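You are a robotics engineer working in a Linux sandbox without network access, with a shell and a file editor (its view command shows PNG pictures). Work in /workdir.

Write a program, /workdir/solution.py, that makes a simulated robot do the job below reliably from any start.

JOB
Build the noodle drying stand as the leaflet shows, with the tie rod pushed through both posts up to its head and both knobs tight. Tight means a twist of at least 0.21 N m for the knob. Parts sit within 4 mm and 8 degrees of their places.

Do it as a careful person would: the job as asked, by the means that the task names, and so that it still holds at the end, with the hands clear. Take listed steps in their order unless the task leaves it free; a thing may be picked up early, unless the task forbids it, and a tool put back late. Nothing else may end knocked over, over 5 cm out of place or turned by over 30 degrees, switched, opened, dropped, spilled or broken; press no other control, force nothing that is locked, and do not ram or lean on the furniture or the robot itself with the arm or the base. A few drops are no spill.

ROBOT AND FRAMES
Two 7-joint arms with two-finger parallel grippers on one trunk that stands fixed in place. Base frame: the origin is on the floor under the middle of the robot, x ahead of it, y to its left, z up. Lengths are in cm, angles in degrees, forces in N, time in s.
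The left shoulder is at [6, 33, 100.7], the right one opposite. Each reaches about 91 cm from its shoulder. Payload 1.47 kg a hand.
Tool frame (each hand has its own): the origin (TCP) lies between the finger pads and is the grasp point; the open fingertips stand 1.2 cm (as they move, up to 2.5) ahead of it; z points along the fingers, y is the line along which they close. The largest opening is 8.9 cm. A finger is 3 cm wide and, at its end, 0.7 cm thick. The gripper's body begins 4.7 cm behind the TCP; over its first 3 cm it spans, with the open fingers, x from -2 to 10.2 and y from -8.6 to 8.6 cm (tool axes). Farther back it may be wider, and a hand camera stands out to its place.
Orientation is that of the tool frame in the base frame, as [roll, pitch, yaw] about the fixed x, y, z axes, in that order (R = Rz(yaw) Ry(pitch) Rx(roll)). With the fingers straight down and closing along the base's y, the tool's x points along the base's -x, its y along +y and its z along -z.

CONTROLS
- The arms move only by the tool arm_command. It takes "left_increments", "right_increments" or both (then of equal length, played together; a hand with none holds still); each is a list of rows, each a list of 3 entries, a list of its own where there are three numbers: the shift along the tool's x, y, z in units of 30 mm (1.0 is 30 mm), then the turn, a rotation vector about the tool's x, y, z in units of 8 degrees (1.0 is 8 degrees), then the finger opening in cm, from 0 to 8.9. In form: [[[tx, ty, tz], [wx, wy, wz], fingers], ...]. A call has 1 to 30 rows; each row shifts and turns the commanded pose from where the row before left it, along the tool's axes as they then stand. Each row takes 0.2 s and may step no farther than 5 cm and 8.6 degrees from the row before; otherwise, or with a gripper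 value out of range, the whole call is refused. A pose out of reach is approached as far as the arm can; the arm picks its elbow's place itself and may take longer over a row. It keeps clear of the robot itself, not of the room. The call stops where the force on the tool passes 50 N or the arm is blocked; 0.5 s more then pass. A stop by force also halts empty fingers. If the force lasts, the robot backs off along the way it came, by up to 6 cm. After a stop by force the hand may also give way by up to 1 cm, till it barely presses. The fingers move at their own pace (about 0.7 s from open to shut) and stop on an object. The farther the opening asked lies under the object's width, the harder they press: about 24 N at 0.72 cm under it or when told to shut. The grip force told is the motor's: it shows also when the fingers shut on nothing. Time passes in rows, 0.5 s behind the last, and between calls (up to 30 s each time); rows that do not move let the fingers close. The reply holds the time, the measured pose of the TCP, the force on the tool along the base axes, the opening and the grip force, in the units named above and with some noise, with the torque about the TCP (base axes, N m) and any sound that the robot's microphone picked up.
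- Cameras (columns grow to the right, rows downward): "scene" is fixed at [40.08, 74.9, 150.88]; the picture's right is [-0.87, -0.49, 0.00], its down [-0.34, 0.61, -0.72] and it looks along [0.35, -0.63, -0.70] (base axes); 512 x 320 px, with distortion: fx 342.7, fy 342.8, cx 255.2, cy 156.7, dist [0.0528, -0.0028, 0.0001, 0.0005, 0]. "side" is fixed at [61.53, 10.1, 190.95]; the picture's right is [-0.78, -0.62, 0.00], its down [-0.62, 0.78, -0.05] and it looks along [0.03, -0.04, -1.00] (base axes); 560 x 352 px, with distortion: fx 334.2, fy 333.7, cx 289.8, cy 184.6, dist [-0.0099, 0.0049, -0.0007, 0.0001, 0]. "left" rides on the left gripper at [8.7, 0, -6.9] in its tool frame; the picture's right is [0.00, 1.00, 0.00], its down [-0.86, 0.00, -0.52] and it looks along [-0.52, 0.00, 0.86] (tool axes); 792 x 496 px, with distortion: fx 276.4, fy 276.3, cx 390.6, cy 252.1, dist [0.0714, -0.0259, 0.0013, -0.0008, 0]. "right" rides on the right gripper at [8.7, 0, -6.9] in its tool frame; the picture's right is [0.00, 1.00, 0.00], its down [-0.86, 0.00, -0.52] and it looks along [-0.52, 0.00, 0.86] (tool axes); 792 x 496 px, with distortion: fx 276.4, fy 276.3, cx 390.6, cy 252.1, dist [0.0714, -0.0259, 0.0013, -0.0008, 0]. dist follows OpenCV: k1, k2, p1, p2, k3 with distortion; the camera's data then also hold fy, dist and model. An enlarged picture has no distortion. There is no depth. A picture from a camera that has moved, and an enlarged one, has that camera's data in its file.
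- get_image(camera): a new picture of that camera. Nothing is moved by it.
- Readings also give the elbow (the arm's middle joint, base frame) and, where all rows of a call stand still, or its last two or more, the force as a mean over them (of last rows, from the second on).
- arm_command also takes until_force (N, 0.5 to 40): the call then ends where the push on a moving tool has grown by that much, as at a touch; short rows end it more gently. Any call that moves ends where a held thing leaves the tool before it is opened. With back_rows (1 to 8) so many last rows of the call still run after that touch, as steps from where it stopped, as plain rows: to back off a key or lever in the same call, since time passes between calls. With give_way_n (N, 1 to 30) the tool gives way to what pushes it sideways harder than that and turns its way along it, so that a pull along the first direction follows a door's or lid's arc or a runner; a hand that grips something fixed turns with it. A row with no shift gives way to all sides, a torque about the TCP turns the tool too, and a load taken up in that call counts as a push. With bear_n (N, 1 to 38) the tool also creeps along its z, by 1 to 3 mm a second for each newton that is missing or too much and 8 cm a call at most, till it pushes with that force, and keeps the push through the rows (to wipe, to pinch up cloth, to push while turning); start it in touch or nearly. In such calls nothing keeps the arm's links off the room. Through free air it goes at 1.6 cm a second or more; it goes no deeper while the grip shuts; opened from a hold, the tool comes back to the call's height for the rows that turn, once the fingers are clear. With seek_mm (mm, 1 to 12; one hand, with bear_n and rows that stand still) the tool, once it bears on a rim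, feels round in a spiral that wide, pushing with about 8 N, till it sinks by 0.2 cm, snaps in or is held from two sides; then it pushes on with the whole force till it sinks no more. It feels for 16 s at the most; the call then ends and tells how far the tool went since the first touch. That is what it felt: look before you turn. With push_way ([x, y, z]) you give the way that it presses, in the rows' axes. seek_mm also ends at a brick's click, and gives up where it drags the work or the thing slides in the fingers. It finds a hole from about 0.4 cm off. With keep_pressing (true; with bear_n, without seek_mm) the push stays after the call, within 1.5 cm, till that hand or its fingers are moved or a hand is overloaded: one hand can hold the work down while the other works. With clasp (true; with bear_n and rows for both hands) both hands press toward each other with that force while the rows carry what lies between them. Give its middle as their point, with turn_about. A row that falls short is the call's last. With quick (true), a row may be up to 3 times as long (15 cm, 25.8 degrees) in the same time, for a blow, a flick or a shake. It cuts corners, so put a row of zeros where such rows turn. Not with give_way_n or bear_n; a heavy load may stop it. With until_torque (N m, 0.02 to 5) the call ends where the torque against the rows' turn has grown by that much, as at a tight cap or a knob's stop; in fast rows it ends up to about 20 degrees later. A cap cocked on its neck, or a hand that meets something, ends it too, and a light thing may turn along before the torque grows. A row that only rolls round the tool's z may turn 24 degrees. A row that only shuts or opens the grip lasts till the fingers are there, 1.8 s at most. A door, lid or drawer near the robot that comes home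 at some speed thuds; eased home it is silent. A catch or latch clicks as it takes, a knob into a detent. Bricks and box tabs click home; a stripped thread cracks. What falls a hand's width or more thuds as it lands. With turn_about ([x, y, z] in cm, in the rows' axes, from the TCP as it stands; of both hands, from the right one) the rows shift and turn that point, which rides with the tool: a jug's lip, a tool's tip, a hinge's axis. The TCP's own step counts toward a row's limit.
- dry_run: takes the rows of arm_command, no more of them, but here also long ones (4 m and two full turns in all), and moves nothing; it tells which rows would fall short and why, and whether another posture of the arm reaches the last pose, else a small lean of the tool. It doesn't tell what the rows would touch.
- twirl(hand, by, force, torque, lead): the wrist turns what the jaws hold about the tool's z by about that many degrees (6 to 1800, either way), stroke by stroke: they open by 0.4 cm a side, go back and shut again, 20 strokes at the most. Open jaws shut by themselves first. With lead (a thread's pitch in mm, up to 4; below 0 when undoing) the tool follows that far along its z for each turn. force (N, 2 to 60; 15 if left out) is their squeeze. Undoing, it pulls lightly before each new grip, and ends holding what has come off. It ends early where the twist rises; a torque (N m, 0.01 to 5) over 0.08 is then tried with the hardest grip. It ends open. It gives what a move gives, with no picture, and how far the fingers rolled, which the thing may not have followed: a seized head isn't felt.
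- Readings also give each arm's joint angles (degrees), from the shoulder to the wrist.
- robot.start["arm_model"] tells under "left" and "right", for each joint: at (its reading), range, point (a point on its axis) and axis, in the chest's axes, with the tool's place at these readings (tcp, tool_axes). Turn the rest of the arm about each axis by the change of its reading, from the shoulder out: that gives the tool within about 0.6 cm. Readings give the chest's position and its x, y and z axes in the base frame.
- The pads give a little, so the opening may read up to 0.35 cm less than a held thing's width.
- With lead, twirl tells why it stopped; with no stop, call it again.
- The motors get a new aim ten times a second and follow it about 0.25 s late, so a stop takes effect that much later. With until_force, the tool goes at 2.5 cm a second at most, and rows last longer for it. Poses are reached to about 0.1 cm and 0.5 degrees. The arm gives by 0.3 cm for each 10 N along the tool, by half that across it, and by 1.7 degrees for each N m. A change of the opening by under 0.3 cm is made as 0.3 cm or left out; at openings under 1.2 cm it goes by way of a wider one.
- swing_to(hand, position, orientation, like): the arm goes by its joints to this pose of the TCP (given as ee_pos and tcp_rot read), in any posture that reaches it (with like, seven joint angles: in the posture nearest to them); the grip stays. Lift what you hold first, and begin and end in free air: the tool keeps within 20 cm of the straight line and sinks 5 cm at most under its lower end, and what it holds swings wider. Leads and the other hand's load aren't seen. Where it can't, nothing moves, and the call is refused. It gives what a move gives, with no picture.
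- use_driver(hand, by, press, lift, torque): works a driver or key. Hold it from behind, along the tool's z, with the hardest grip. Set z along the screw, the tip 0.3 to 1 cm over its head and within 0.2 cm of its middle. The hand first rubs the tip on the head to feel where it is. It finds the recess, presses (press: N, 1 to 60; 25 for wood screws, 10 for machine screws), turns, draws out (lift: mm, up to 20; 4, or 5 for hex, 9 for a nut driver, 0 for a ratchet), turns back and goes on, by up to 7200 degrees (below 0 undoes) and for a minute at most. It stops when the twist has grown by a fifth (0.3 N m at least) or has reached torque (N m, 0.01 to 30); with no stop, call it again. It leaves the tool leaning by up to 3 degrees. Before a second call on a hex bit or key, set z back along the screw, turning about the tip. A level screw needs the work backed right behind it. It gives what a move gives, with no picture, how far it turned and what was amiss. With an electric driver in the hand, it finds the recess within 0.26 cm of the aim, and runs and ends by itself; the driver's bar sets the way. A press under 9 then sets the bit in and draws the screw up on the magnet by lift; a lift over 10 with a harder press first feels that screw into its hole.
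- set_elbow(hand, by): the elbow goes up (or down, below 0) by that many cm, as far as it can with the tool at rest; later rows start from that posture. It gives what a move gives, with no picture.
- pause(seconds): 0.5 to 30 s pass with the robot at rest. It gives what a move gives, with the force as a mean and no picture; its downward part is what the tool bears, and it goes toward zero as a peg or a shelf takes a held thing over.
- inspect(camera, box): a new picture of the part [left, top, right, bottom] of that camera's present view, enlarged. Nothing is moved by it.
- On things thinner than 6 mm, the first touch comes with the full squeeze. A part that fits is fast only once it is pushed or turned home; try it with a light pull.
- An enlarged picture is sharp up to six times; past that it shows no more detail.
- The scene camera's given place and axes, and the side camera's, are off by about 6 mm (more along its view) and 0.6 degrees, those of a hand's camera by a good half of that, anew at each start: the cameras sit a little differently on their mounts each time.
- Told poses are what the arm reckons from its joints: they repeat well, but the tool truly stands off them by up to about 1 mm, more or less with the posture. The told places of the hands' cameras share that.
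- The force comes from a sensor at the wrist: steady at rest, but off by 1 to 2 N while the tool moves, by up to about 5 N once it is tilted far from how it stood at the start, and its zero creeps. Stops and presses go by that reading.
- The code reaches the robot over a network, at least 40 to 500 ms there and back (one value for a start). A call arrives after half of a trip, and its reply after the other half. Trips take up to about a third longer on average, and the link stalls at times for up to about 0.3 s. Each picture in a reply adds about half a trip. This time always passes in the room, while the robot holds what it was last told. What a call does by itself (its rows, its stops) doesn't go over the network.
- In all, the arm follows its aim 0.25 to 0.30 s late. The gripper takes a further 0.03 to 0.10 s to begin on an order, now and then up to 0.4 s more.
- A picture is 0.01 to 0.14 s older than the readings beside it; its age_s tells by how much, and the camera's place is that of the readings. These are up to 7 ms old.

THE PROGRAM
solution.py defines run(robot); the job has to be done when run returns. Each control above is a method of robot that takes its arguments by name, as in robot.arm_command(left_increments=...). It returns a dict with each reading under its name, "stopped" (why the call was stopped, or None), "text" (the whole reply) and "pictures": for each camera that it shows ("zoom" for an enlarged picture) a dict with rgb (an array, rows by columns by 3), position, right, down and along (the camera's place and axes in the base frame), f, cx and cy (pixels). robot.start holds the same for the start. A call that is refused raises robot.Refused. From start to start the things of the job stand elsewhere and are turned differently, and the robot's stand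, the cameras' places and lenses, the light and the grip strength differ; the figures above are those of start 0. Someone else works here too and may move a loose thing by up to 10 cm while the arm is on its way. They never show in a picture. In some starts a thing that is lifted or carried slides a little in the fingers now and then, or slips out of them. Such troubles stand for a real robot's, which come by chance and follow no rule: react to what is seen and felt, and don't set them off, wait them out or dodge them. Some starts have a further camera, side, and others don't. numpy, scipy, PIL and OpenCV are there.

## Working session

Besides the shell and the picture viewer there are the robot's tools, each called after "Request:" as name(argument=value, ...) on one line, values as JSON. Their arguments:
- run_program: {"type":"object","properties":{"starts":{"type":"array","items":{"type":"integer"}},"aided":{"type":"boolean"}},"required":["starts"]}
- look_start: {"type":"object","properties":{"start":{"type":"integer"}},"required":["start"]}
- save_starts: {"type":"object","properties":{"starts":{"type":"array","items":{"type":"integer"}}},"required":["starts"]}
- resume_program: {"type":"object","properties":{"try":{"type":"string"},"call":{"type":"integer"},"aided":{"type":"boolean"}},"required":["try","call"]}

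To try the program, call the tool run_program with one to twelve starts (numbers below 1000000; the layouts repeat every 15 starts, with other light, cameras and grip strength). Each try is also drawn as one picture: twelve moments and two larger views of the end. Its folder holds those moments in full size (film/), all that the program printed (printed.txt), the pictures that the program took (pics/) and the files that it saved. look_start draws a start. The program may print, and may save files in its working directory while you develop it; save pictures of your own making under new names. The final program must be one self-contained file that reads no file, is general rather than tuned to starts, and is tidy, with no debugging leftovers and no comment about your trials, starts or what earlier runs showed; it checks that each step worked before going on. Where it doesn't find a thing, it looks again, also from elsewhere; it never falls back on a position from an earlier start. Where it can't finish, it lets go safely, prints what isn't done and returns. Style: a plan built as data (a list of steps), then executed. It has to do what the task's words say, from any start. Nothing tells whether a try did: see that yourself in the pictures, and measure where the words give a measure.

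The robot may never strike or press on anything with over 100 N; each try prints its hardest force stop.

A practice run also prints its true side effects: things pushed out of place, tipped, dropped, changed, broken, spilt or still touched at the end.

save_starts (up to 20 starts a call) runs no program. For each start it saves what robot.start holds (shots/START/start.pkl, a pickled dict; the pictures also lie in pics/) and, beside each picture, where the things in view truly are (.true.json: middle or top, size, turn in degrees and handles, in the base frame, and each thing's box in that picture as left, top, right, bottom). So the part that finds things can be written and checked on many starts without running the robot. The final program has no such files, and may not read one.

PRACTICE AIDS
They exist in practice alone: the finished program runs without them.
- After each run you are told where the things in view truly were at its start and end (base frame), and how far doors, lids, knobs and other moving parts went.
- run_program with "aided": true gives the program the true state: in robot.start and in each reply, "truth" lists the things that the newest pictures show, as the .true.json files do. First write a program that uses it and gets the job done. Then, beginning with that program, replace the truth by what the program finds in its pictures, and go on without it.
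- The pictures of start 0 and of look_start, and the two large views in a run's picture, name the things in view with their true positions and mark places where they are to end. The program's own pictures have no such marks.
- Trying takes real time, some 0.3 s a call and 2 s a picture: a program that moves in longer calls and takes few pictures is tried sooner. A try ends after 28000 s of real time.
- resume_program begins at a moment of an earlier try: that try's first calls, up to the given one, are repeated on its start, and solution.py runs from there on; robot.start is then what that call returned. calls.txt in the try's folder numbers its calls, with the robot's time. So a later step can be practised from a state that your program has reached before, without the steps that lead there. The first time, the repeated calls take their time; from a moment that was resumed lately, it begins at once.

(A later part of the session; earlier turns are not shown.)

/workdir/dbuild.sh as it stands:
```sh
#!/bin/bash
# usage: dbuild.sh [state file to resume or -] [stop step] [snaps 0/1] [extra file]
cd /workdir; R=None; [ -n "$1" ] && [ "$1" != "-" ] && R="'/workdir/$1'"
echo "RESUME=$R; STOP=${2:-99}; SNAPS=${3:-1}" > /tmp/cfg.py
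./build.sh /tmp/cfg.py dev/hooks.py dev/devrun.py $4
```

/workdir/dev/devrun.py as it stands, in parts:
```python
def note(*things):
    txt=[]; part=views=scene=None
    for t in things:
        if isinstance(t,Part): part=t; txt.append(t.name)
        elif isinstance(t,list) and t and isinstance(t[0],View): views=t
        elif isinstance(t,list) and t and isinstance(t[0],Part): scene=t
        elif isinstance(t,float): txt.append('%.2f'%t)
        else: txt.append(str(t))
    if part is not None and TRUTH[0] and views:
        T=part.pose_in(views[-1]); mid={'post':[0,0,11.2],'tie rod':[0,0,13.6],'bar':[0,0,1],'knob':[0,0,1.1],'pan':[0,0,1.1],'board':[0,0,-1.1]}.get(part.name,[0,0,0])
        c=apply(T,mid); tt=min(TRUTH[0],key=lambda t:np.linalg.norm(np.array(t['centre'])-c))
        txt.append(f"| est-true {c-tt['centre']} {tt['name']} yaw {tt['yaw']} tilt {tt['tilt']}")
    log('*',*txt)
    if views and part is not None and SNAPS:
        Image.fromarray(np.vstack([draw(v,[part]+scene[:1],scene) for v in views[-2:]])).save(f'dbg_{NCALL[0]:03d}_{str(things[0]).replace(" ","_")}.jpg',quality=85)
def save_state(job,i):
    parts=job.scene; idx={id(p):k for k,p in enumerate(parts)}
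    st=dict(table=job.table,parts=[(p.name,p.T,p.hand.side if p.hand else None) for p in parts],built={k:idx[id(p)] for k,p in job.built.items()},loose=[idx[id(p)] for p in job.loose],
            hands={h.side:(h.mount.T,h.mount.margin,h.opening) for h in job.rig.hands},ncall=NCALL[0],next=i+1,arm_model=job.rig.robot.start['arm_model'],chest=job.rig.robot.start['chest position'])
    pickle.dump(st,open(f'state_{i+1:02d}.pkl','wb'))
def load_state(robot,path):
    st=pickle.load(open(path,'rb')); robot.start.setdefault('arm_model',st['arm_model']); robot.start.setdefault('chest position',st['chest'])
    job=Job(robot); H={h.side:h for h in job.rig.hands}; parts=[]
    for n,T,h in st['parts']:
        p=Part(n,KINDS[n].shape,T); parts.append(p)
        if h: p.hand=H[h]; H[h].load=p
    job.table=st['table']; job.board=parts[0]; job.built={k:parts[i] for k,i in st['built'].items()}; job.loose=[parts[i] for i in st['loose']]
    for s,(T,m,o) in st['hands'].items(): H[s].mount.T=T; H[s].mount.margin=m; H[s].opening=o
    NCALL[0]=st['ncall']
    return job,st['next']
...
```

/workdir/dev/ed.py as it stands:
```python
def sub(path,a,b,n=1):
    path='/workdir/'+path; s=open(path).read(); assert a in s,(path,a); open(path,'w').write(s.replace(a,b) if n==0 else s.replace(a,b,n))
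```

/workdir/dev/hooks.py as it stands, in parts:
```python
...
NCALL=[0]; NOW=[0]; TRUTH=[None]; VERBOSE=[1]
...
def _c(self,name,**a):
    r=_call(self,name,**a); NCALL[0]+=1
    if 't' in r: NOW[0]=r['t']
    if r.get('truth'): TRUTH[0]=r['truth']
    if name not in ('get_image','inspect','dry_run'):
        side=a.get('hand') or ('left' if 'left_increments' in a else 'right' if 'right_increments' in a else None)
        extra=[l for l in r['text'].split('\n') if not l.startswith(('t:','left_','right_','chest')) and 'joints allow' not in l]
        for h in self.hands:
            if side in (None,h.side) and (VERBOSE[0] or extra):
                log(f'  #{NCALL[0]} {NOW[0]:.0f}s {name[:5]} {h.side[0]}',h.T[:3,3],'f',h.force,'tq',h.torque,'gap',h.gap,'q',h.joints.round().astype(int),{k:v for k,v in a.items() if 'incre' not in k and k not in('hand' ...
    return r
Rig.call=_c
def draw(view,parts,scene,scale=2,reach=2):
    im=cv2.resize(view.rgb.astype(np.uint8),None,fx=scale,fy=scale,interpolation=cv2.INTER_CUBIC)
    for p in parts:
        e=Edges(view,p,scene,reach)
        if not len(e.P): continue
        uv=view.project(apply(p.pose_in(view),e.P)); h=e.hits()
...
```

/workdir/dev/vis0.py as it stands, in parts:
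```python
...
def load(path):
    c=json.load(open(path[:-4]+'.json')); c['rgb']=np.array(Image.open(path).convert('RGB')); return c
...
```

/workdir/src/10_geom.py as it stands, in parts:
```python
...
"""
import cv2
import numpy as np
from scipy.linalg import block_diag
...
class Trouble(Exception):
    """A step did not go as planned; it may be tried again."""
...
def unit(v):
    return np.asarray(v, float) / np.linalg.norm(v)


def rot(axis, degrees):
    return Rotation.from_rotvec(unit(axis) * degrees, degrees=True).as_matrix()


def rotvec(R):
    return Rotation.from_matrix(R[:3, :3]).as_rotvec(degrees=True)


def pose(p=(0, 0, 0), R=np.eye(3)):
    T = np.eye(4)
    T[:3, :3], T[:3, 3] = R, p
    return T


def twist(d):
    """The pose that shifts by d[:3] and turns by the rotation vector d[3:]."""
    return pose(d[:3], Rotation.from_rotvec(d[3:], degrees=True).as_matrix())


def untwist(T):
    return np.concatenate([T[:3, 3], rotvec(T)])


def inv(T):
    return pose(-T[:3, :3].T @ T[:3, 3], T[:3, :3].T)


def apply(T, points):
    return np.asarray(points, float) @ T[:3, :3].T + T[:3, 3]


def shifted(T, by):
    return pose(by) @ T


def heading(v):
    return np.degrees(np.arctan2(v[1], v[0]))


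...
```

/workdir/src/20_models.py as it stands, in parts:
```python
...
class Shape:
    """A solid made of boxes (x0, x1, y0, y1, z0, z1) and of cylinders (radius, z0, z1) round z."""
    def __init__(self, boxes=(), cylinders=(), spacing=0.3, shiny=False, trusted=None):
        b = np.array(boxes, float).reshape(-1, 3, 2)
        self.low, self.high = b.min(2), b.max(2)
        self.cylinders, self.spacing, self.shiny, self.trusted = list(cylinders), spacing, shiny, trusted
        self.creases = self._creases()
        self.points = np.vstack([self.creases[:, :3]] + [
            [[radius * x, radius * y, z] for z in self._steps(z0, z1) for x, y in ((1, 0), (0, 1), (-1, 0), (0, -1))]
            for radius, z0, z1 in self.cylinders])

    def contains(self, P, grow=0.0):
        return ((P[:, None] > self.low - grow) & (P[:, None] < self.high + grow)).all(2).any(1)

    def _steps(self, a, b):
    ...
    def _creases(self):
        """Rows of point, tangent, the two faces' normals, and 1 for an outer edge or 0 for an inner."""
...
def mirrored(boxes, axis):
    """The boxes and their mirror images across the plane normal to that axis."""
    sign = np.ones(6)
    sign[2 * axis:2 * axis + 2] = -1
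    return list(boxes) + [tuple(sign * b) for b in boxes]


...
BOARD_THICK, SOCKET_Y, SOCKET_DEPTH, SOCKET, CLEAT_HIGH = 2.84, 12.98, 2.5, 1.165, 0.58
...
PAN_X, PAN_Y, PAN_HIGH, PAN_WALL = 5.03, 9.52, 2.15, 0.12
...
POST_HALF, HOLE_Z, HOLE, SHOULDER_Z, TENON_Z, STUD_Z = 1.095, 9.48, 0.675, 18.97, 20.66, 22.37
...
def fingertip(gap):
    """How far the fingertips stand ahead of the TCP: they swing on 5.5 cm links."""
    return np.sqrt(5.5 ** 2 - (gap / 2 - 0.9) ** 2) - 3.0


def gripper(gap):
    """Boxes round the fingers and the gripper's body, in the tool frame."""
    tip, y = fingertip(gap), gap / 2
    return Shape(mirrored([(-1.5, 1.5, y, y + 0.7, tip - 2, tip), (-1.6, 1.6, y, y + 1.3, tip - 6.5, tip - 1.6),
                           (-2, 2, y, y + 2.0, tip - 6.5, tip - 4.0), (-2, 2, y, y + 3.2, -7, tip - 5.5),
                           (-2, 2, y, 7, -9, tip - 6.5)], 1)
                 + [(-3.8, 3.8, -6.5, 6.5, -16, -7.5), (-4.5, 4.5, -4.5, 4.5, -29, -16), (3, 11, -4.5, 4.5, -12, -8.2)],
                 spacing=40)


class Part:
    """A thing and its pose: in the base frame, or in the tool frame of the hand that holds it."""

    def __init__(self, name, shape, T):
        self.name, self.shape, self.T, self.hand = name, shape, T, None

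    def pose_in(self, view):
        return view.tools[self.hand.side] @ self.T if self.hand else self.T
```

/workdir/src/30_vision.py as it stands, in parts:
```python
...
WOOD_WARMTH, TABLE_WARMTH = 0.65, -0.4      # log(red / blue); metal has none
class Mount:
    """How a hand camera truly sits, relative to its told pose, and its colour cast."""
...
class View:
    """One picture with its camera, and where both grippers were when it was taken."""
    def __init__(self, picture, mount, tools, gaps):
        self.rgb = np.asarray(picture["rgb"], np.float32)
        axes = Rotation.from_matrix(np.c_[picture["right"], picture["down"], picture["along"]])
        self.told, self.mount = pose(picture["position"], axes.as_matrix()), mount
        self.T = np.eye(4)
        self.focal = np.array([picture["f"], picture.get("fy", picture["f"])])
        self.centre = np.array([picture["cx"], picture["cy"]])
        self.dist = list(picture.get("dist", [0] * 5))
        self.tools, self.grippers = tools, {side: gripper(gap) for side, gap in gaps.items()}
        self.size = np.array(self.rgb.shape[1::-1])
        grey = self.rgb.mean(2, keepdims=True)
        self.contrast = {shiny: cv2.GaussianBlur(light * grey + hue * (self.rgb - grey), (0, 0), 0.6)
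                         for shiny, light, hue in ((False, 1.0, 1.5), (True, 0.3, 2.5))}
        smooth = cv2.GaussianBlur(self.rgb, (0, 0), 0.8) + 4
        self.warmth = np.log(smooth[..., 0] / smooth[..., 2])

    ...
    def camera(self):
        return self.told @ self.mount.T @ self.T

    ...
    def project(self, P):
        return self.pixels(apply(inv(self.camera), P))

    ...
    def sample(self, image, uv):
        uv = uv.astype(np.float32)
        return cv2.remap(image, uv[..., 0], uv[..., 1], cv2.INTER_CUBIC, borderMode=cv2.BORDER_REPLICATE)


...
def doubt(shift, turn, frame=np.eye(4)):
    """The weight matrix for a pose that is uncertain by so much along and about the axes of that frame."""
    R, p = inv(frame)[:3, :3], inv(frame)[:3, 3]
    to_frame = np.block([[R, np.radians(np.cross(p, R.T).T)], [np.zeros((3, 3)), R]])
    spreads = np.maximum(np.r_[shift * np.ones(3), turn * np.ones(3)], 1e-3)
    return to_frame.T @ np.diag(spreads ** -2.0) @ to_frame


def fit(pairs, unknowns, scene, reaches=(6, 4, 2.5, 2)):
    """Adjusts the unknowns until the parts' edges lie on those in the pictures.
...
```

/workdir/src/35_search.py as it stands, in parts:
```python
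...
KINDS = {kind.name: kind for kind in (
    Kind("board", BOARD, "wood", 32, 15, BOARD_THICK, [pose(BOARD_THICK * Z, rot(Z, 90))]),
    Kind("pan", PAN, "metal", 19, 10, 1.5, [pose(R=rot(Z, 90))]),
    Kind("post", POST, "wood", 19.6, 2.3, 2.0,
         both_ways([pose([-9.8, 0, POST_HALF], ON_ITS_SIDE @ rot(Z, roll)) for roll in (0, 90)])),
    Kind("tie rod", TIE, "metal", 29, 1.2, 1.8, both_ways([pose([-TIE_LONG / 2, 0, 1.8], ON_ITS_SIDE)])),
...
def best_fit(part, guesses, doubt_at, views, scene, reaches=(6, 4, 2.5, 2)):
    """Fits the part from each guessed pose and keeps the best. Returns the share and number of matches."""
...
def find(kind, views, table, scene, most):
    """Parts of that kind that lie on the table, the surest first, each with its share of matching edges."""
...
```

View /workdir/pics/t.png

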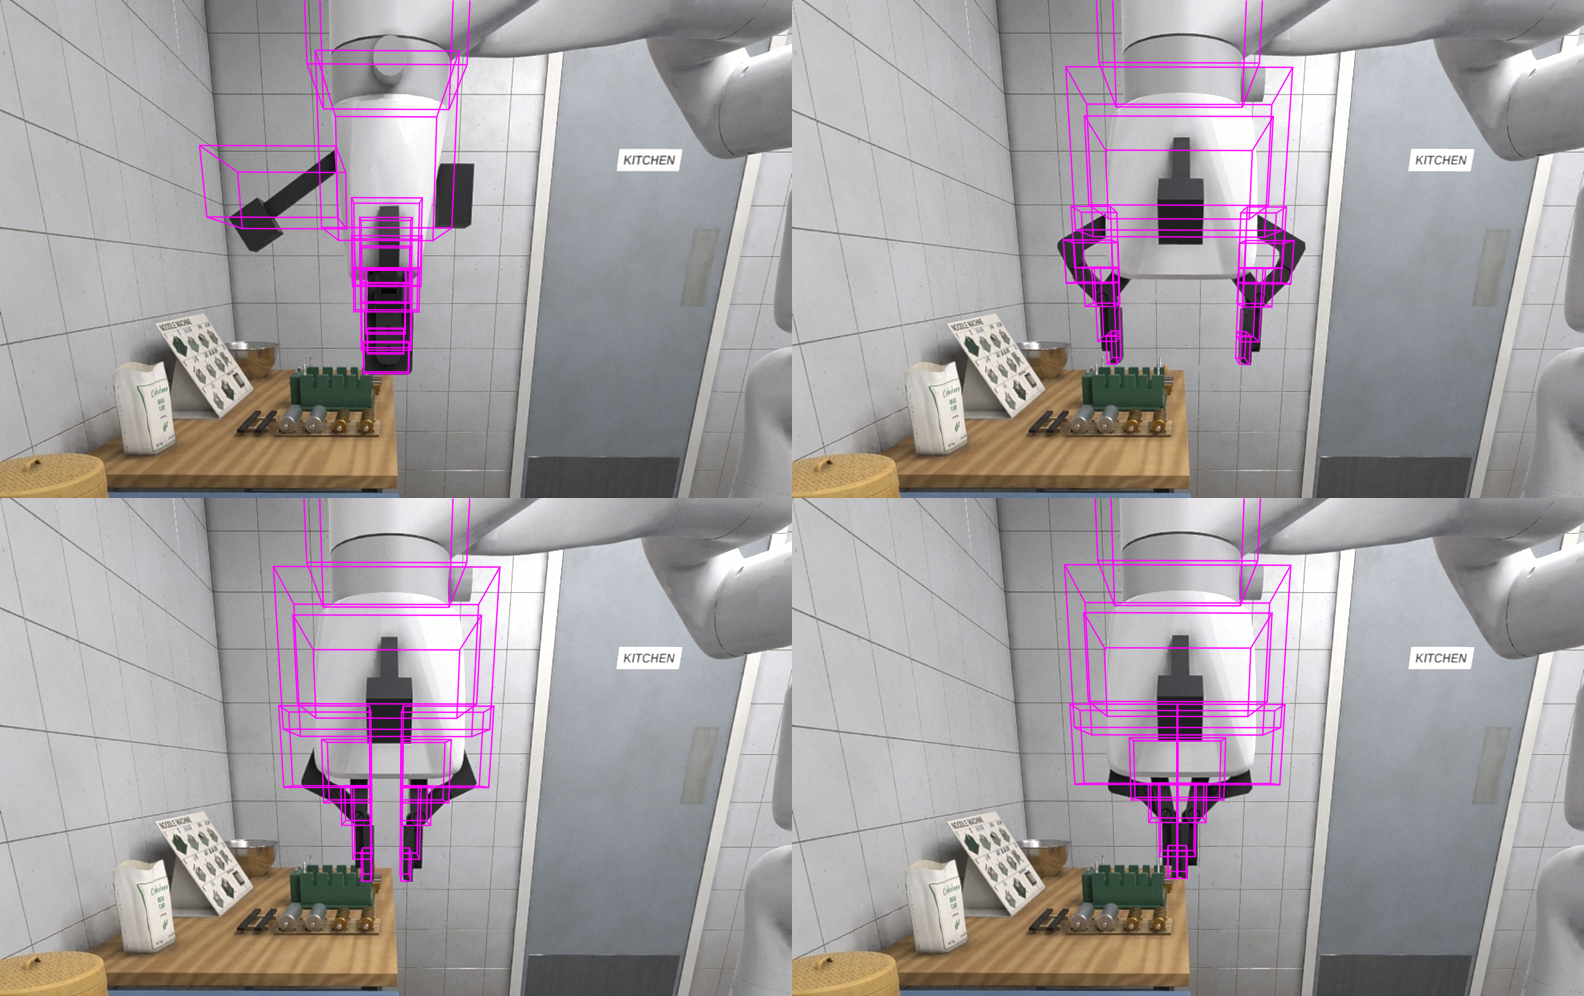

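```bash
cd /workdir && python3 - <<'E'
exec(open('dev/ed.py').read())
m='src/20_models.py'
s=open(m).read()
i=s.index("def gripper(gap)"); j=s.index("class Part:")
s=s[:i]+'''@functools.lru_cache(None)
def gripper(gap):
    """Boxes round the fingers, their links, the gripper's body and the wrist, in the tool frame."""
    tip, y = fingertip(gap), gap / 2
    return Shape(mirrored([(-1.5, 1.5, y, y + 0.7, tip - 2, tip), (-1.5, 1.5, y, y + 1.3, -6, tip - 0.9),
                           (-1.6, 1.6, y, y + 2.2, -6, tip - 4.2), (-1.2, 1.2, y, y + 3.5, -6, tip - 5.2),
                           (-1.2, 1.2, y, y + 4.8, -9.3, tip - 6.2)], 1)
                 + [(-2.6, 2.6, -5, 5, -8, -4.7), (-3.7, 3.7, -5.1, 5.1, -16.5, -8),
                    (-5.9, -3, -2.5, 2.5, -12.8, -8.2), (-4.3, 4.3, -5.3, 5.3, -29, -16.5)], spacing=1.0)


CAMERA = Shape([(7, 10.7, -1.4, 1.4, -10.5, -6.6), (3.5, 8, -0.7, 0.7, -13.6, -9)], spacing=1.0)
EYE = np.array([8.7, 0, -6.9])


def touch(a, T_a, b, T_b, margin):
    """Whether two shapes at these poses come nearer to each other than the margin."""
    T = inv(T_a) @ T_b
    return a.contains(apply(T, b.points), margin).any() or b.contains(apply(inv(T), a.points), margin).any()


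'''+s[j:]
open(m,'w').write(s)
sub(m,"""        self.creases = self._creases()
""","""        self.bounds = np.vstack([self.low, self.high] + [[(-r, -r, z0), (r, r, z1)] for r, z0, z1 in cylinders])
        self.creases = self._creases()
""")
sub(m,"""        return ((P[:, None] > self.low - grow) & (P[:, None] < self.high + grow)).all(2).any(1)
""","""        inside = ((P > self.bounds.min(0) - grow) & (P < self.bounds.max(0) + grow)).all(1)
        if inside.any():
            P = P[inside]
            found = ((P[:, None] > self.low - grow) & (P[:, None] < self.high + grow)).all(2).any(1)
            for radius, z0, z1 in self.cylinders:
                found |= (np.hypot(P[:, 0], P[:, 1]) < radius + grow) & (P[:, 2] > z0 - grow) & (P[:, 2] < z1 + grow)
            inside[inside] = found
        return inside
""")
sub('src/10_geom.py',"import cv2\n","import functools\nimport itertools\n\nimport cv2\n")
sub('src/30_vision.py',"gripper(gap) for side","gripper(round(gap, 1)) for side")
sub('src/10_geom.py',"def heading(v):",'''def between(a, b, share):
    """The pose that far along the straight way from a to b."""
    return pose(a[:3, 3] + share * (b[:3, 3] - a[:3, 3]),
                a[:3, :3] @ Rotation.from_rotvec(share * rotvec(inv(a) @ b), degrees=True).as_matrix())


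def about(point, R):
    """The motion that turns by R about the point."""
    return pose(point - R @ point, R)


def apart(a, b):
    """The angle between two orientations."""
    return np.linalg.norm(rotvec(a[:3, :3].T @ b[:3, :3]))


def heading(v):''')
E
cat > src/40_motion.py <<'E'

# ---------------------------------------------------------------- the arms

def facing(yaw, lean=0.0):
    """Tool orientation: fingers down, camera toward yaw, then the fingers leant that way too."""
    return rot(Z, yaw) @ rot(Y, -lean) @ np.diag([1.0, -1.0, -1.0])


class Hand:
    """One arm with its gripper and camera."""

    def __init__(self, rig, side):
        self.rig, self.side, self.sign = rig, side, 1 if side == "left" else -1
        self.mount, self.opening, self.load, self.trail = Mount(), 8.9, None, []
        model = rig.robot.start["arm_model"][side]
        joints, tool_z = np.array(model["point"]), np.array(model["tool_axes"][2])
        self.shoulder = joints[0] + rig.robot.start["chest position"]
        self.arm_length = np.linalg.norm(joints[3] - joints[0]) + np.linalg.norm(joints[4] - joints[3])
        wrist = model["tcp"] - joints[4]
        self.hand_length, self.wrist_offset = wrist @ tool_z, np.linalg.norm(np.cross(wrist, tool_z))

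    def read(self, reply):
        R = Rotation.from_euler("xyz", reply[self.side + "_tcp_rot"], degrees=True).as_matrix()
        self.T = pose(reply[self.side + "_ee_pos"], R)
        self.force, self.torque, self.joints = (np.array(reply[self.side + key], float)
                                                for key in ("_ft_force", "_wrist_torque", "_joint angles"))
        self.gap = reply[self.side + "_finger_gap"]

    def reaches(self, T, spare=1.0):
        """Whether the arm has that much length to spare at the pose, with the wrist not wound up."""
        d = T[:3, 3] - self.hand_length * T[:3, 2] - self.shoulder
        length = np.hypot(d @ T[:3, 2], np.linalg.norm(np.cross(d, T[:3, 2])) - self.wrist_offset)
        return length < self.arm_length - spare and apart(T, facing(heading(d), 45)) < 140

    def rows(self, goals, step, turn):
        rows, here = [], self.T
        for goal in goals:
            shift, spin = goal[:3, 3] - here[:3, 3], rotvec(inv(here) @ goal)
            n = int(max(np.linalg.norm(shift) / step, np.linalg.norm(spin) / turn)) + 1
            rows += [[(shift @ between(here, goal, i / n)[:3, :3] / n / 3).tolist(), (spin / n / 8).tolist(),
                      self.opening] for i in range(n)]
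            here = goal
        return rows

    def play(self, rows, **options):
        reply = self.rig.call("arm_command", **{self.side + "_increments": rows}, **options)
        if self.load and ("left the tool" in (reply["stopped"] or "") or self.gap < self.load.gap - 0.25):
            raise Trouble(f"the {self.load.name} slipped out of the fingers")
        return reply

    def go(self, *goals, step=4.0, turn=8.0):
        """Moves straight through the poses; any stop on the way is trouble."""
        rows = self.rows(goals, step, turn)
        for first in range(0, len(rows), 30):
            stopped = self.play(rows[first:first + 30])["stopped"]
            if stopped:
                raise Trouble(f"the {self.side} hand was stopped: {stopped}")
        if np.linalg.norm(self.T[:3, 3] - goals[-1][:3, 3]) > 1.0:
            raise Trouble(f"the {self.side} hand could not get to {goals[-1][:3, 3].round(1)}")

    def feel(self, goal, force, step=0.25):
        """Moves slowly toward the pose until the push has grown by that force; tells whether it did."""
        step = max(step, np.linalg.norm(goal[:3, 3] - self.T[:3, 3]) / 29)
        return bool(self.play(self.rows([goal], step, 2.0), until_force=force)["stopped"])

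    def settle(self, goal, within=0.04, degrees=0.2):
        """Corrects what is left of the servo's error."""
        for _ in range(3):
            if np.linalg.norm(self.T[:3, 3] - goal[:3, 3]) < within and apart(self.T, goal) < degrees:
                return
            self.go(goal, step=1.0, turn=2.0)

    def grip(self, opening):
        self.opening = float(np.clip(opening, 0, 8.9))
        self.play([[[0, 0, 0], [0, 0, 0], self.opening]])

    def swing(self, goal):
        """Goes by the joints to a pose in free air, with the elbow up and every joint far from its ends."""
        like = [-self.sign * heading(goal[:3, 3] - self.shoulder), 10, 0, 100, 0, 60, 0]
        try:
            self.rig.call("swing_to", hand=self.side, position=goal[:3, 3].tolist(), like=like,
                          orientation=Rotation.from_matrix(goal[:3, :3]).as_euler("xyz", degrees=True).tolist())
        except Trouble:
            self.go(goal)


class Rig:
    """The robot's two hands, kept up to date with every reply."""

    def __init__(self, robot):
        self.robot = robot
        self.left, self.right = self.hands = [Hand(self, side) for side in ("left", "right")]
        for hand in self.hands:
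            hand.read(robot.start)

    def call(self, name, **arguments):
        try:
            reply = getattr(self.robot, name)(**arguments)
        except self.robot.Refused as refusal:
            raise Trouble(f"{name} was refused: {refusal}")
        if "left_ee_pos" in reply:
            for hand in self.hands:
                hand.read(reply)
        return reply

    def look(self, hand):
        picture = self.call("get_image", camera=hand.side)["pictures"][hand.side]
        return View(picture, hand.mount, {h.side: h.T for h in self.hands}, {h.side: h.gap for h in self.hands})

E
```

```text
(no output)
```

```bash
cd /workdir && cat > src/50_job.py <<'E'

# ---------------------------------------------------------------- the workplace

TABLE_GUESS, FREE_AIR, BACK_OF_TABLE = 74.0, 34.0, 96.0
KIT = {"pan": 1, "post": 2, "tie rod": 1, "bar": 2, "knob": 2, "rod": 6}
VIEW_DOUBT = doubt(0.05, 0.06)


def home(hand):
    return pose([42, hand.sign * 38, 110], facing(0, 20))


def overview(hand, y):
    return pose([63, hand.sign * y, 108], facing(0, 28))


class Workplace:
    """The robot, and what is known of the board, the parts built onto it and those still loose."""

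    def __init__(self, robot):
        self.rig = Rig(robot)
        self.left, self.right = self.rig.hands
        self.table, self.board, self.built, self.loose = TABLE_GUESS, None, {}, []

    def other(self, hand):
        return self.left if hand is self.right else self.right

    @property
    def stand(self):
        return ([self.board] if self.board else []) + list(self.built.values())

    @property
    def scene(self):
        return self.stand + self.loose + [hand.load for hand in self.rig.hands if hand.load]

    def on_board(self, x, y, z, R=np.eye(3)):
        return self.board.T @ pose([x, y, z], R)

    # -- getting about

    def free(self, hand, T, margin, gap=None, ignore=(), floor=None, other_at=None):
        """Whether the hand can stand at the pose, with what it holds, and keep the margin from all else."""
        if not hand.reaches(T):
            return False
        movers = [(gripper(round(gap or max(hand.gap, hand.opening), 1)), T), (CAMERA, T)]
        if hand.load and hand.load not in ignore:
            movers.append((hand.load.shape, T @ hand.load.T))
        other = self.other(hand)
        others = [(part.shape, part.T, margin) for part in self.stand + self.loose if part not in ignore]
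        for there in other_at or [other.T]:
            others += [(gripper(round(other.gap, 1)), there, 2.5), (CAMERA, there, 2.5)]
        for shape, here in movers:
            P = apply(here, shape.points)
            if P[:, 2].min() < self.table + (margin if floor is None else floor) or P[:, 0].max() > BACK_OF_TABLE:
                return False
            if any(touch(shape, here, *thing) for thing in others):
                return False
        return True

    def free_way(self, hand, poses, margin, **options):
        for a, b in zip(poses, poses[1:]):
            n = int(max(np.linalg.norm(a[:3, 3] - b[:3, 3]) / 1.5, apart(a, b) / 5)) + 1
            if not all(self.free(hand, between(a, b, i / n), margin, **options) for i in range(n, 0, -1)):
                return False
        return True

    def move(self, hand, goal):
        """Takes the hand to the pose by the lowest way that is clear: up, across and down."""
        start = hand.T
        if self.free_way(hand, [start, goal], 1.0, floor=3):
            return hand.go(goal)
        sidesteps = [np.zeros(3), -5 * X, 6 * hand.sign * Y, -11 * X, 12 * hand.sign * Y - 5 * X]

        def legs(T, height):
            ways = [[T, shifted(T, aside), shifted(T, aside + max(height - T[2, 3], 0) * Z)] for aside in sidesteps]
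            return [way for way in ways if self.free_way(hand, way, 0.3)]

        for height in np.arange(min(start[2, 3], goal[2, 3]), self.table + 42, 4.0):
            for up, down in itertools.product(legs(start, height), legs(goal, height)):
                if self.free_way(hand, [up[-1], down[-1]], 1.0, floor=3):
                    return hand.go(*up[1:], *down[::-1])
        raise Trouble(f"the {hand.side} hand has no clear way to {goal[:3, 3].round(1)}")

    def overhead(self, hand, T):
        """The pose raised into free air, and drawn back as far as the arm's reach asks."""
        T = shifted(T, max(self.table + FREE_AIR - T[2, 3], 0) * Z)
        for _ in range(15):
            if not hand.reaches(T, 3):
                T = shifted(T, 2 * unit((hand.shoulder - T[:3, 3]) * [1, 1, 0]))
        return T

    def travel(self, hand, goal):
        """Takes an empty hand to the pose through the free air, where the arm regains its plain posture."""
        if hand.T[2, 3] < self.table + FREE_AIR - 1:
            self.move(hand, self.overhead(hand, hand.T))
        hand.swing(self.overhead(hand, goal))
        if np.linalg.norm(hand.T[:3, 3] - goal[:3, 3]) > 0.5:
            self.move(hand, goal)

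    def withdraw(self, *hands):
        for hand in hands or self.rig.hands:
            if np.linalg.norm(hand.T[:3, 3] - home(hand)[:3, 3]) > 1:
                self.travel(hand, home(hand))

    def watch(self, hand, point, azimuth, elevation, other_at=None):
        """Sets an empty hand where its camera sees the point from about that way."""
        for distance, rise, turn in itertools.product((22, 28, 34), (0, 10, 20), (0, 20 * hand.sign)):
            R = facing(azimuth + turn + 180, 106 - elevation - rise)
            eye = point + distance * rot(Z, azimuth + turn) @ rot(Y, -elevation - rise) @ X
            T = pose(eye - R @ EYE, R)
            if np.linalg.norm(hand.T[:3, 3] - T[:3, 3]) < 2 and apart(hand.T, T) < 5:
                return
            if hand.reaches(T, 3) and self.free(hand, T, 2.0, floor=4, other_at=other_at):
                return self.travel(hand, T)
        raise Trouble(f"there is no room for the {hand.side} hand to watch from")

    # -- looking

    def survey(self):
        """Finds the board, calibrates both hand cameras on it, and finds the loose parts."""
        self.withdraw()
        wide, close = [], []
        for hand in self.rig.hands:
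            for y in (33, 8):
                hand.swing(overview(hand, y))
                wide.append(self.rig.look(hand))
            if self.board is None:
                self.find_board(wide)
            close.append(wide[-1])
            for offset, R in (([-7, hand.sign * 5, 15], facing(-hand.sign * 80)),
                              ([5, hand.sign * 3, 12], facing(0, 44)),
                              ([-4, hand.sign * 13, 13], facing(hand.sign * 85))):
                hand.go(pose(self.board.T[:3, 3] + offset, R))
                close.append(self.rig.look(hand))
            self.withdraw(hand)
        unknowns = {self.board: doubt(1, [0, 0, 3]), **{hand.mount: doubt(0.4, 0.4) for hand in self.rig.hands}}
        pairs = [(view, self.board) for view in close]
        fit(pairs, unknowns, [], (12, 8, 6, 4))
        share, _ = fit(pairs, {**unknowns, **{view: 3 * VIEW_DOUBT for view in close}}, [], (4, 2.5, 2))
        if share < 0.75:
            self.board = None
            raise Trouble("the pictures of the board do not agree")
        self.table = self.board.T[2, 3] - BOARD_THICK
        top = apply(self.board.T, [[x, y, 0] for x in (-4, 0, 4) for y in range(-8, 9, 2)])
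        for view in close[2::4]:
            view.mount.cast = np.median(view.sample(view.warmth, view.project(top)[None])) - WOOD_WARMTH
            view.mount.margin = 0.15
        note("cal", share, [(untwist(h.mount.T), h.mount.cast) for h in self.rig.hands], untwist(self.board.T))
        for name in KIT:
            self.take_stock(name, wide)

    def find_board(self, views):
        found = find(KINDS["board"], views, self.table, [], 1)
        if not found:
            raise Trouble("the board is not in sight")
        self.board = found[0][1]
        if self.board.T[0, 0] < 0:
            self.board.T = self.board.T @ pose(R=rot(Z, 180))

    def take_stock(self, name, views):
        """Notes anew where the loose parts of that kind lie."""
        self.loose = [part for part in self.loose if part.name != name]
        wanted = KIT[name] - sum(part.name == name for part in self.scene)
        self.loose += [part for _, part in find(KINDS[name], views, self.table, self.stand, wanted)[:wanted]]

    def follow_stand(self, views):
        """Measures the board anew, as the first view shows it, and moves along what is built on it."""
        before = self.board.T.copy()
        unknowns = {self.board: doubt([0.3, 0.3, 0.05], [0, 0, 0.5]), **{view: VIEW_DOUBT for view in views[1:]}}
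        share, count = fit([(view, self.board) for view in views], unknowns, self.scene)
        note("board", share, count, untwist(inv(before) @ self.board.T))
        if share < 0.6 and count > 20:
            self.board.T = before
            raise Trouble("the board is no longer where it was")
        for part in self.built.values():
            part.T = self.board.T @ inv(before) @ part.T

    def measure(self, part, views, doubt_at, nudges=(), enough=0.6):
        """Fits a part to the views; if that is poor, also from its pose nudged in those ways."""
        before = part.T
        share, count = best_fit(part, [before], doubt_at, views, self.scene, (7, 4, 2.5, 2))
        if share < 0.85 and len(nudges):
            guesses = [part.T] + [nudge @ before for nudge in nudges]
            share, count = best_fit(part, guesses, doubt_at, views, self.scene, (7, 4, 2.5, 2))
        note("measure", part, share, count, views, self.scene, untwist(inv(before) @ part.T))
        if share < enough or count < 30:
            part.T = before
            raise Trouble(f"the {part.name} is not seen where it should be")

E
cat > src/55_handling.py <<'E'

# ---------------------------------------------------------------- handling parts

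def pinch(point, yaw, lean, gap, floor):
    """The tool's pose with the lowest corner of its fingertips over the point, at the height floor."""
    R = facing(yaw, lean)
    corner = R @ [-np.clip(lean / 10, -1.5, 1.5), 0, fingertip(gap)]
    drop = fingertip(gap) * np.cos(np.radians(lean)) + 1.5 * abs(np.sin(np.radians(lean)))
    return pose([point[0] - corner[0], point[1] - corner[1], floor + drop], R)


def turns(axis, step):
    return [pose(R=rot(axis, angle)) for angle in range(0, 360, step)]


class Transfer:
    """How a part is to be handled: by which hand, with the tool at which pose in the part's frame,
    and to which pose on the board."""

    def __init__(self, hand, part, grasp, seat, width, play):
        self.hand, self.part, self.grasp, self.seat, self.width, self.play = hand, part, grasp, seat, width, play


class Job(Workplace):
    """Picks parts up, brings them to their places and lets them go."""

    def choose(self, name, key):
        parts = [part for part in self.loose if part.name == name]
        if not parts:
            raise Trouble(f"no loose {name} is in sight")
        return min(parts, key=key)

    def plan(self, hands, part, grasps, seats, prefer, width, play):
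        """The first grasp that is clear both where the part lies and at one of its seats.

        grasps are tool poses; seats are poses of the part on the board that are all alike;
        prefer is the tool's best orientation there. The fingers open by play on each side.
        """
        for hand, T in itertools.product(hands, grasps):
            if self.free_way(hand, [shifted(T, 4 * Z), T], 0.1, gap=width + 2 * play, ignore=[part], other_at=[home(self.other(hand))]):
                grasp = inv(part.T) @ T
                for seat in sorted(seats, key=lambda seat: apart(self.board.T @ seat @ grasp, prefer)):
                    there = self.board.T @ seat @ grasp
                    if hand.reaches(shifted(there, 4 * Z)) and self.free(hand, there, 0.1, width + 2 * play, [part], other_at=[home(self.other(hand))]):
                        return Transfer(hand, part, grasp, seat, width, play)
        raise Trouble(f"no grasp of the {part.name} is clear")

    def post_watcher(self, transfer, point, azimuth, elevation):
        """Sets the free hand where it sees that point on the board and is not in the other's way."""
        there = self.board.T @ transfer.seat @ transfer.grasp
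        busy = [transfer.part.T @ transfer.grasp, there, shifted(there, 7 * Z)]
        self.watch(self.other(transfer.hand), apply(self.board.T, point), azimuth, elevation, busy)

    def pick(self, transfer):
        """Takes up a loose part, which is measured twice on the way in."""
        hand, part, views = transfer.hand, transfer.part, []
        hand.opening = transfer.width + 2 * transfer.play
        slides = [pose(d * unit(part.T[:3, :3] @ np.ptp(part.shape.bounds, axis=0) ** 4)) for d in (-1, 1)]
        for height in (10, 4):
            goal = shifted(part.T @ transfer.grasp, height * Z)
            if not views:
                options = [shifted(goal, back * (2 * X + Z)) for back in (0, -1, -2, -3, -4)]
                self.travel(hand, next((T for T in options if self.free(hand, T, 1.0)), options[-1]))
            else:
                hand.go(goal)
            views.append(self.rig.look(hand))
            self.measure(part, views, KINDS[part.name].doubt, slides)
        goal = part.T @ transfer.grasp
        hand.go(shifted(goal, 2.5 * Z))
        if hand.feel(goal, 6, 0.5) and hand.T[2, 3] > goal[2, 3] + 0.3:
            raise Trouble(f"the fingers met something on their way to the {part.name}")
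        hand.grip(0)
        if abs(hand.gap - transfer.width) > 0.4:
            raise Trouble(f"the fingers did not close on the {part.name}")
        self.loose.remove(part)
        part.T, part.hand, part.gap, hand.load = inv(hand.T) @ part.T, hand, hand.gap, part
        hand.go(shifted(hand.T, 4 * Z), step=2)

    def measure_load(self, hand, views, droop=0.7):
        """Measures how the held part sits in the fingers; it may have slid or turned between the pads."""
        pads = pose(1.5 * Z)
        slips = [pads @ twist([x, 0, z, 0, turn, 0]) @ inv(pads) for size in (1, -1, 2, -2)
                 for x, z, turn in size * np.diag([0.6, 0.6, 4])]
        self.measure(hand.load, views, lambda T: doubt([0.5, 0.1, 0.5], [droop, 3, droop], inv(T) @ pads), slips)

    def look(self, hand):
        """Pictures from the working hand and from the other, with the stand measured anew in them."""
        views = [self.rig.look(h) for h in (hand, self.other(hand))]
        self.follow_stand(views)
        return views

    def aim(self, hand, target, **options):
        """Brings the held part to the pose target(), by what the cameras show of it and of the stand."""
        for _ in range(3):
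            hand.go(target() @ inv(hand.load.T))
            self.measure_load(hand, self.look(hand), **options)
            error = untwist(inv(target()) @ hand.T @ hand.load.T)
            note("aim error", error)
            if np.linalg.norm(error[:3]) < 0.4 and np.linalg.norm(error[3:]) < 2:
                break
        hand.settle(target() @ inv(hand.load.T))

    def let_go(self, transfer, key):
        """Opens the fingers; the part now counts as built."""
        hand, part = transfer.hand, transfer.part
        part.T, part.hand, hand.load = hand.T @ part.T, None, None
        self.built[key] = part
        hand.grip(transfer.width + 2 * transfer.play)

    def off_seat(self, transfer):
        """The part's shift and turn from its seat."""
        T = transfer.hand.T @ transfer.part.T if transfer.part.hand else transfer.part.T
        return untwist(inv(self.board.T @ transfer.seat) @ T)


def note(*things):
    pass

E
cat > src/60_steps.py <<'E'

# ---------------------------------------------------------------- the leaflet's steps

def ahead(direction):
    """The heading of a line, taken the way that leads away from the robot."""
    return heading(direction if direction[0] > 0 else -direction)


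def set_pan(job):
    """The pan is taken by one end wall and set between the cleats."""
    pan = job.choose("pan", lambda part: 0)
    hand = job.left if pan.T[1, 3] > 0 else job.right
    yaw = ahead(pan.T[:3, 0])
    wall = pan.T[:3, 3] + rot(Z, yaw) @ [-1.5, hand.sign * (PAN_Y - PAN_WALL), 0]
    grasps = [pinch(wall, yaw, lean, 0.2, pan.T[2, 3] + 0.6) for lean in (40, 45, 50, 30)]
    transfer = job.plan([hand], pan, grasps, turns(Z, 180), facing(0, 40), 0.25, 0.6)
    job.post_watcher(transfer, [0, -hand.sign * 8, 2], -hand.sign * 150, 70)
    job.pick(transfer)

    def above(height):
        return job.board.T @ transfer.seat @ pose(height * Z)

    job.move(hand, above(3) @ inv(pan.T))
    job.aim(hand, lambda: above(1.4), droop=2)
    hand.feel(above(-0.4) @ inv(pan.T), 4)
    note("pan seated", job.off_seat(transfer))
    job.let_go(transfer, "pan")
    hand.go(shifted(hand.T, 4 * Z), step=2)
    job.measure(pan, job.look(hand), lambda T: doubt(0.3, 2))
    note("pan lies", job.off_seat(transfer))
    job.withdraw()


def stand_post(job, end):
    """A post is taken near its middle, turned upright and put into its socket."""
    post = job.choose("post", lambda part: -part.T[1, 3])
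    grasps = [pinch(point, heading(post.T[:3, 2]) + back, lean, 2.2, point[2] - POST_HALF + 0.3)
              for back in (0, 180) for point in apply(post.T, np.outer((12.5, 15, 10), Z)) for lean in (0, 10, -15, 20)]
    seats = [pose([0, end * SOCKET_Y, -SOCKET_DEPTH]) @ turn for turn in turns(Z, 180)]
    transfer = job.plan([job.right, job.left], post, grasps, seats, facing(0, 90), 2 * POST_HALF, 0.55)
    hand = transfer.hand
    job.post_watcher(transfer, [0, end * SOCKET_Y, 3], -hand.sign * (100 if end != hand.sign else 130), 35)
    job.pick(transfer)

    def above(height):
        return job.board.T @ transfer.seat @ pose((SOCKET_DEPTH + height) * Z)

    job.move(hand, above(3) @ inv(post.T))
    job.aim(hand, lambda: above(0.8))
    hand.feel(above(-SOCKET_DEPTH - 0.5) @ inv(post.T), 8)
    note("post seated", job.off_seat(transfer))
    job.rig.call("pause", seconds=0.5)
    hand.feel(shifted(hand.T, -0.6 * Z), 20, 0.1)
    note("post seated", job.off_seat(transfer))
    job.let_go(transfer, ("post", end))
    hand.go(shifted(hand.T, -6 * hand.T[:3, 2]), step=2)
    job.measure(post, job.look(hand), lambda T: doubt(0.2, 2))
    note("post stands", job.off_seat(transfer))

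E
python3 - <<'E'
exec(open('dev/ed.py').read())
sub('src/20_models.py',"self.name, self.shape, self.T, self.hand = name, shape, T, None","self.name, self.shape, self.T, self.hand, self.gap = name, shape, T, None, None")
sub('dev/devrun.py',"""    if views and part is not None and SNAPS:""","""    if views and part is not None:
        pickle.dump(dict(views=[dict(pic=v.pic,side=v.side,mount=vars(v.mount),tools=v.tools,gaps=v.gaps,T=v.T) for v in views],scene=[(p.name,p.T,p.hand.side if p.hand else None) for p in scene],part=scene.index(part) if part in scene else None,truth=TRUTH[0]),open(f'dbg_{NCALL[0]:03d}_{part.name.replace(" ","")}.pkl','wb'))
    if views and part is not None and SNAPS:""")
sub('dev/devrun.py',"""save(f'dbg_{NCALL[0]:03d}_{str(things[0]).replace(" ","_")}.jpg'""","""save(f'dbg_{NCALL[0]:03d}_{part.name.replace(" ","")}.jpg'""")
sub('dev/devrun.py',"h.mount.margin,h.opening)","h.mount.margin,h.opening,h.mount.cast)")
sub('dev/devrun.py',"for s,(T,m,o) in st['hands'].items(): H[s].mount.T=T;","for s,(T,m,o,c) in st['hands'].items(): H[s].mount.cast=c; H[s].mount.T=T;")
sub('dev/devrun.py',"H[h].load=p","H[h].load=p; p.gap=H[h].gap")
sub('dev/hooks.py',"Rig.call=_c","""Rig.call=_c
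_vi=View.__init__
def _v(self,picture,mount,tools,gaps):
    _vi(self,picture,mount,tools,gaps); self.pic=dict(picture); self.gaps=gaps
    self.side=min(tools,key=lambda s:np.linalg.norm(apply(tools[s],EYE)-self.told[:3,3])) if tools else None
View.__init__=_v""")
sub('dev/hooks.py',"""h.joints.round().astype(int),""","""h.joints.round().astype(int),len(a.get(h.side+'_increments',[])) or '',""")
sub('dev/hooks.py',"""r['stopped'] or '',extra or '')""","""[e[:150] for e in extra] or '')""")
E
cat >> dev/off.py <<'E'
import pickle,time
class _H:
    def __init__(s,side): s.side=side
def loadd(path):
    d=pickle.load(open(path,'rb')); V=[]
    for v in d['views']:
        m=Mount(); vars(m).update(v['mount']); w=View(v['pic'],m,v['tools'],v['gaps']); w.T=v['T']; w.side=v['side']; V.append(w)
    S=[]
    for n,T,h in d['scene']:
        p=Part(n,KINDS[n].shape,T); p.hand=_H(h) if h else None; S.append(p)
    return V,S,(S[d['part']] if d['part'] is not None else None),d['truth']
E
./dbuild.sh - 99 1
```

```text
(no output)
```

Request:
run_program(starts=[0,3], aided=true)

```text
start 0: the program ran to its end; ended at 139 s after 80 calls; force stops 0; side effects: none; picture: runs/011_start0/film.png
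truly, at the start (base frame, cm): base board middle [70.9, 2.5, 75.7], turned -87.0 degrees; post middle [67.5, -19.5, 75.1], turned -87.0 degrees; notched bar middle [79.6, -29.6, 75.0], turned -86.0 degrees; post middle [70.1, -24.3, 75.1], turned -91.0 degrees; notched bar middle [74.7, -34.6, 75.0], turned -89.0 degrees; tie rod middle [71.9, -44.0, 75.8], turned -99.0 degrees; drying rod middle [73.2, 44.5, 75.8], turned -97.0 degrees; drying rod middle [72.6, 40.4, 75.8], turned -97.0 degrees; drying rod middle [72.1, 36.3, 75.8], turned -97.0 degrees; drying rod middle [71.5, 32.0, 75.8], turned -97.0 degrees; drying rod middle [71.0, 27.9, 75.8], turned -97.0 degrees; drying rod middle [70.4, 23.7, 75.8], turned -97.0 degrees; flour pan middle [86.5, 4.2, 75.1], turned -89.0 degrees; knob middle [59.0, 15.1, 75.1], turned -80.0 degrees; knob middle [56.8, -1.3, 75.1], turned -95.0 degrees
truly, at the end (base frame, cm): base board middle [70.9, 2.5, 75.7], turned -87.0 degrees; post middle [70.1, 15.5, 86.1], turned -87.0 degrees; notched bar middle [79.6, -29.6, 75.0], turned -86.0 degrees; post middle [70.1, -24.3, 75.1], turned -91.0 degrees; notched bar middle [74.7, -34.6, 75.0], turned -89.0 degrees; tie rod middle [71.9, -44.0, 75.8], turned -99.0 degrees; drying rod middle [73.2, 44.5, 75.8], turned -97.0 degrees; drying rod middle [72.6, 40.4, 75.8], turned -97.0 degrees; drying rod middle [72.1, 36.3, 75.8], turned -97.0 degrees; drying rod middle [71.5, 32.0, 75.8], turned -97.0 degrees; drying rod middle [71.0, 27.9, 75.8], turned -97.0 degrees; drying rod middle [70.4, 23.7, 75.8], turned -97.0 degrees; flour pan middle [71.0, 2.5, 78.0], turned -87.0 degrees; knob middle [59.0, 15.1, 75.1], turned -80.0 degrees; knob middle [56.8, -1.3, 75.1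], turned -95.0 degrees; rod holder middle [71.8, 34.2, 74.9], turned -97.0 degrees
step 0 look over the table from call 0
step 1 flour pan from call 26
step 2 left post from call 53
step 3 right post from call 78
^^^^^^^^^^^^^^^^^^^^^^^^^^^^^^^^^^^^^^^^^^^^^^^^^^^^^^^^^^^^^^^
  File "solution.py", line 880, in post_watcher
    self.watch(self.other(transfer.hand), apply(self.board.T, point), azimuth, elevation, busy)
    ~~~~~~~~~~^^^^^^^^^^^^^^^^^^^^^^^^^^^^^^^^^^^^^^^^^^^^^^^^^^^^^^^^^^^^^^^^^^^^^^^^^^^^^^^^^
  File "solution.py", line 753, in watch
    return self.travel(hand, T)
           ~~~~~~~~~~~^^^^^^^^^
  File "solution.py", line 737, in travel
    self.move(hand, goal)
    ~~~~~~~~~^^^^^^^^^^^^
  File "solution.py", line 721, in move
    raise Trouble(f"the {hand.side} hand has no clear way to {goal[:3, 3].round(1)}")
<run_path>.Trouble: the left hand has no clear way to [59.2  4.3 85.4]

start 3: the program ran to its end; ended at 3 s after 1 calls; force stops 0; side effects: none; picture: runs/011_start3/film.png
truly, at the start (base frame, cm): base board middle [70.7, 0.8, 75.7], turned -88.0 degrees; post middle [70.9, -19.6, 75.1], turned -83.0 degrees; notched bar middle [72.2, -31.3, 75.0], turned -89.0 degrees; post middle [68.3, -26.2, 75.1], turned -85.0 degrees; notched bar middle [74.6, -39.1, 75.0], turned -91.0 degrees; tie rod middle [72.2, -45.6, 75.8], turned -99.0 degrees; drying rod middle [76.0, 44.5, 75.8], turned -107.0 degrees; drying rod middle [74.8, 40.5, 75.8], turned -107.0 degrees; drying rod middle [73.6, 36.5, 75.8], turned -107.0 degrees; drying rod middle [72.4, 32.4, 75.8], turned -107.0 degrees; drying rod middle [71.2, 28.4, 75.8], turned -107.0 degrees; drying rod middle [69.9, 24.3, 75.8], turned -107.0 degrees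; flour pan middle [88.0, 3.7, 75.1], turned -87.0 degrees; knob middle [58.6, 10.7, 75.1], turned -98.0 degrees; knob middle [56.5, -1.0, 75.1], turned -82.0 degrees
truly, at the end (base frame, cm): base board middle [70.7, 0.8, 75.7], turned -88.0 degrees; post middle [70.9, -19.6, 75.1], turned -83.0 degrees; notched bar middle [72.2, -31.3, 75.0], turned -89.0 degrees; post middle [68.3, -26.2, 75.1], turned -85.0 degrees; notched bar middle [74.6, -39.1, 75.0], turned -91.0 degrees; tie rod middle [72.2, -45.6, 75.8], turned -99.0 degrees; drying rod middle [76.0, 44.5, 75.8], turned -107.0 degrees; drying rod middle [74.8, 40.5, 75.8], turned -107.0 degrees; drying rod middle [73.6, 36.5, 75.8], turned -107.0 degrees; drying rod middle [72.4, 32.4, 75.8], turned -107.0 degrees; drying rod middle [71.2, 28.4, 75.8], turned -107.0 degrees; drying rod middle [69.9, 24.3, 75.8], turned -107.0 degrees; flour pan middle [88.0, 3.7, 75.1], turned -87.0 degrees; knob middle [58.6, 10.7, 75.1], turned -98.0 degrees; knob middle [56.5, -1.0, 75.1], turned -82.0 degrees
step 0 look over the table from call 0
Traceback (most recent call last):
  File "solution.py", line 1095, in run
    try: step(job,*arguments)
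         ~~~~^^^^^^^^^^^^^^^^
  File "solution.py", line 760, in survey
    self.withdraw()
    ~~~~~~~~~~~~~^^
  File "solution.py", line 742, in withdraw
    self.travel(hand, home(hand))
    ~~~~~~~~~~~^^^^^^^^^^^^^^^^^^
  File "solution.py", line 734, in travel
    self.move(hand, self.overhead(hand, hand.T))
    ~~~~~~~~~^^^^^^^^^^^^^^^^^^^^^^^^^^^^^^^^^^^
  File "solution.py", line 721, in move
    raise Trouble(f"the {hand.side} hand has no clear way to {goal[:3, 3].round(1)}")
<run_path>.Trouble: the right hand has no clear way to [ 19.7 -24.7 108. ]
```

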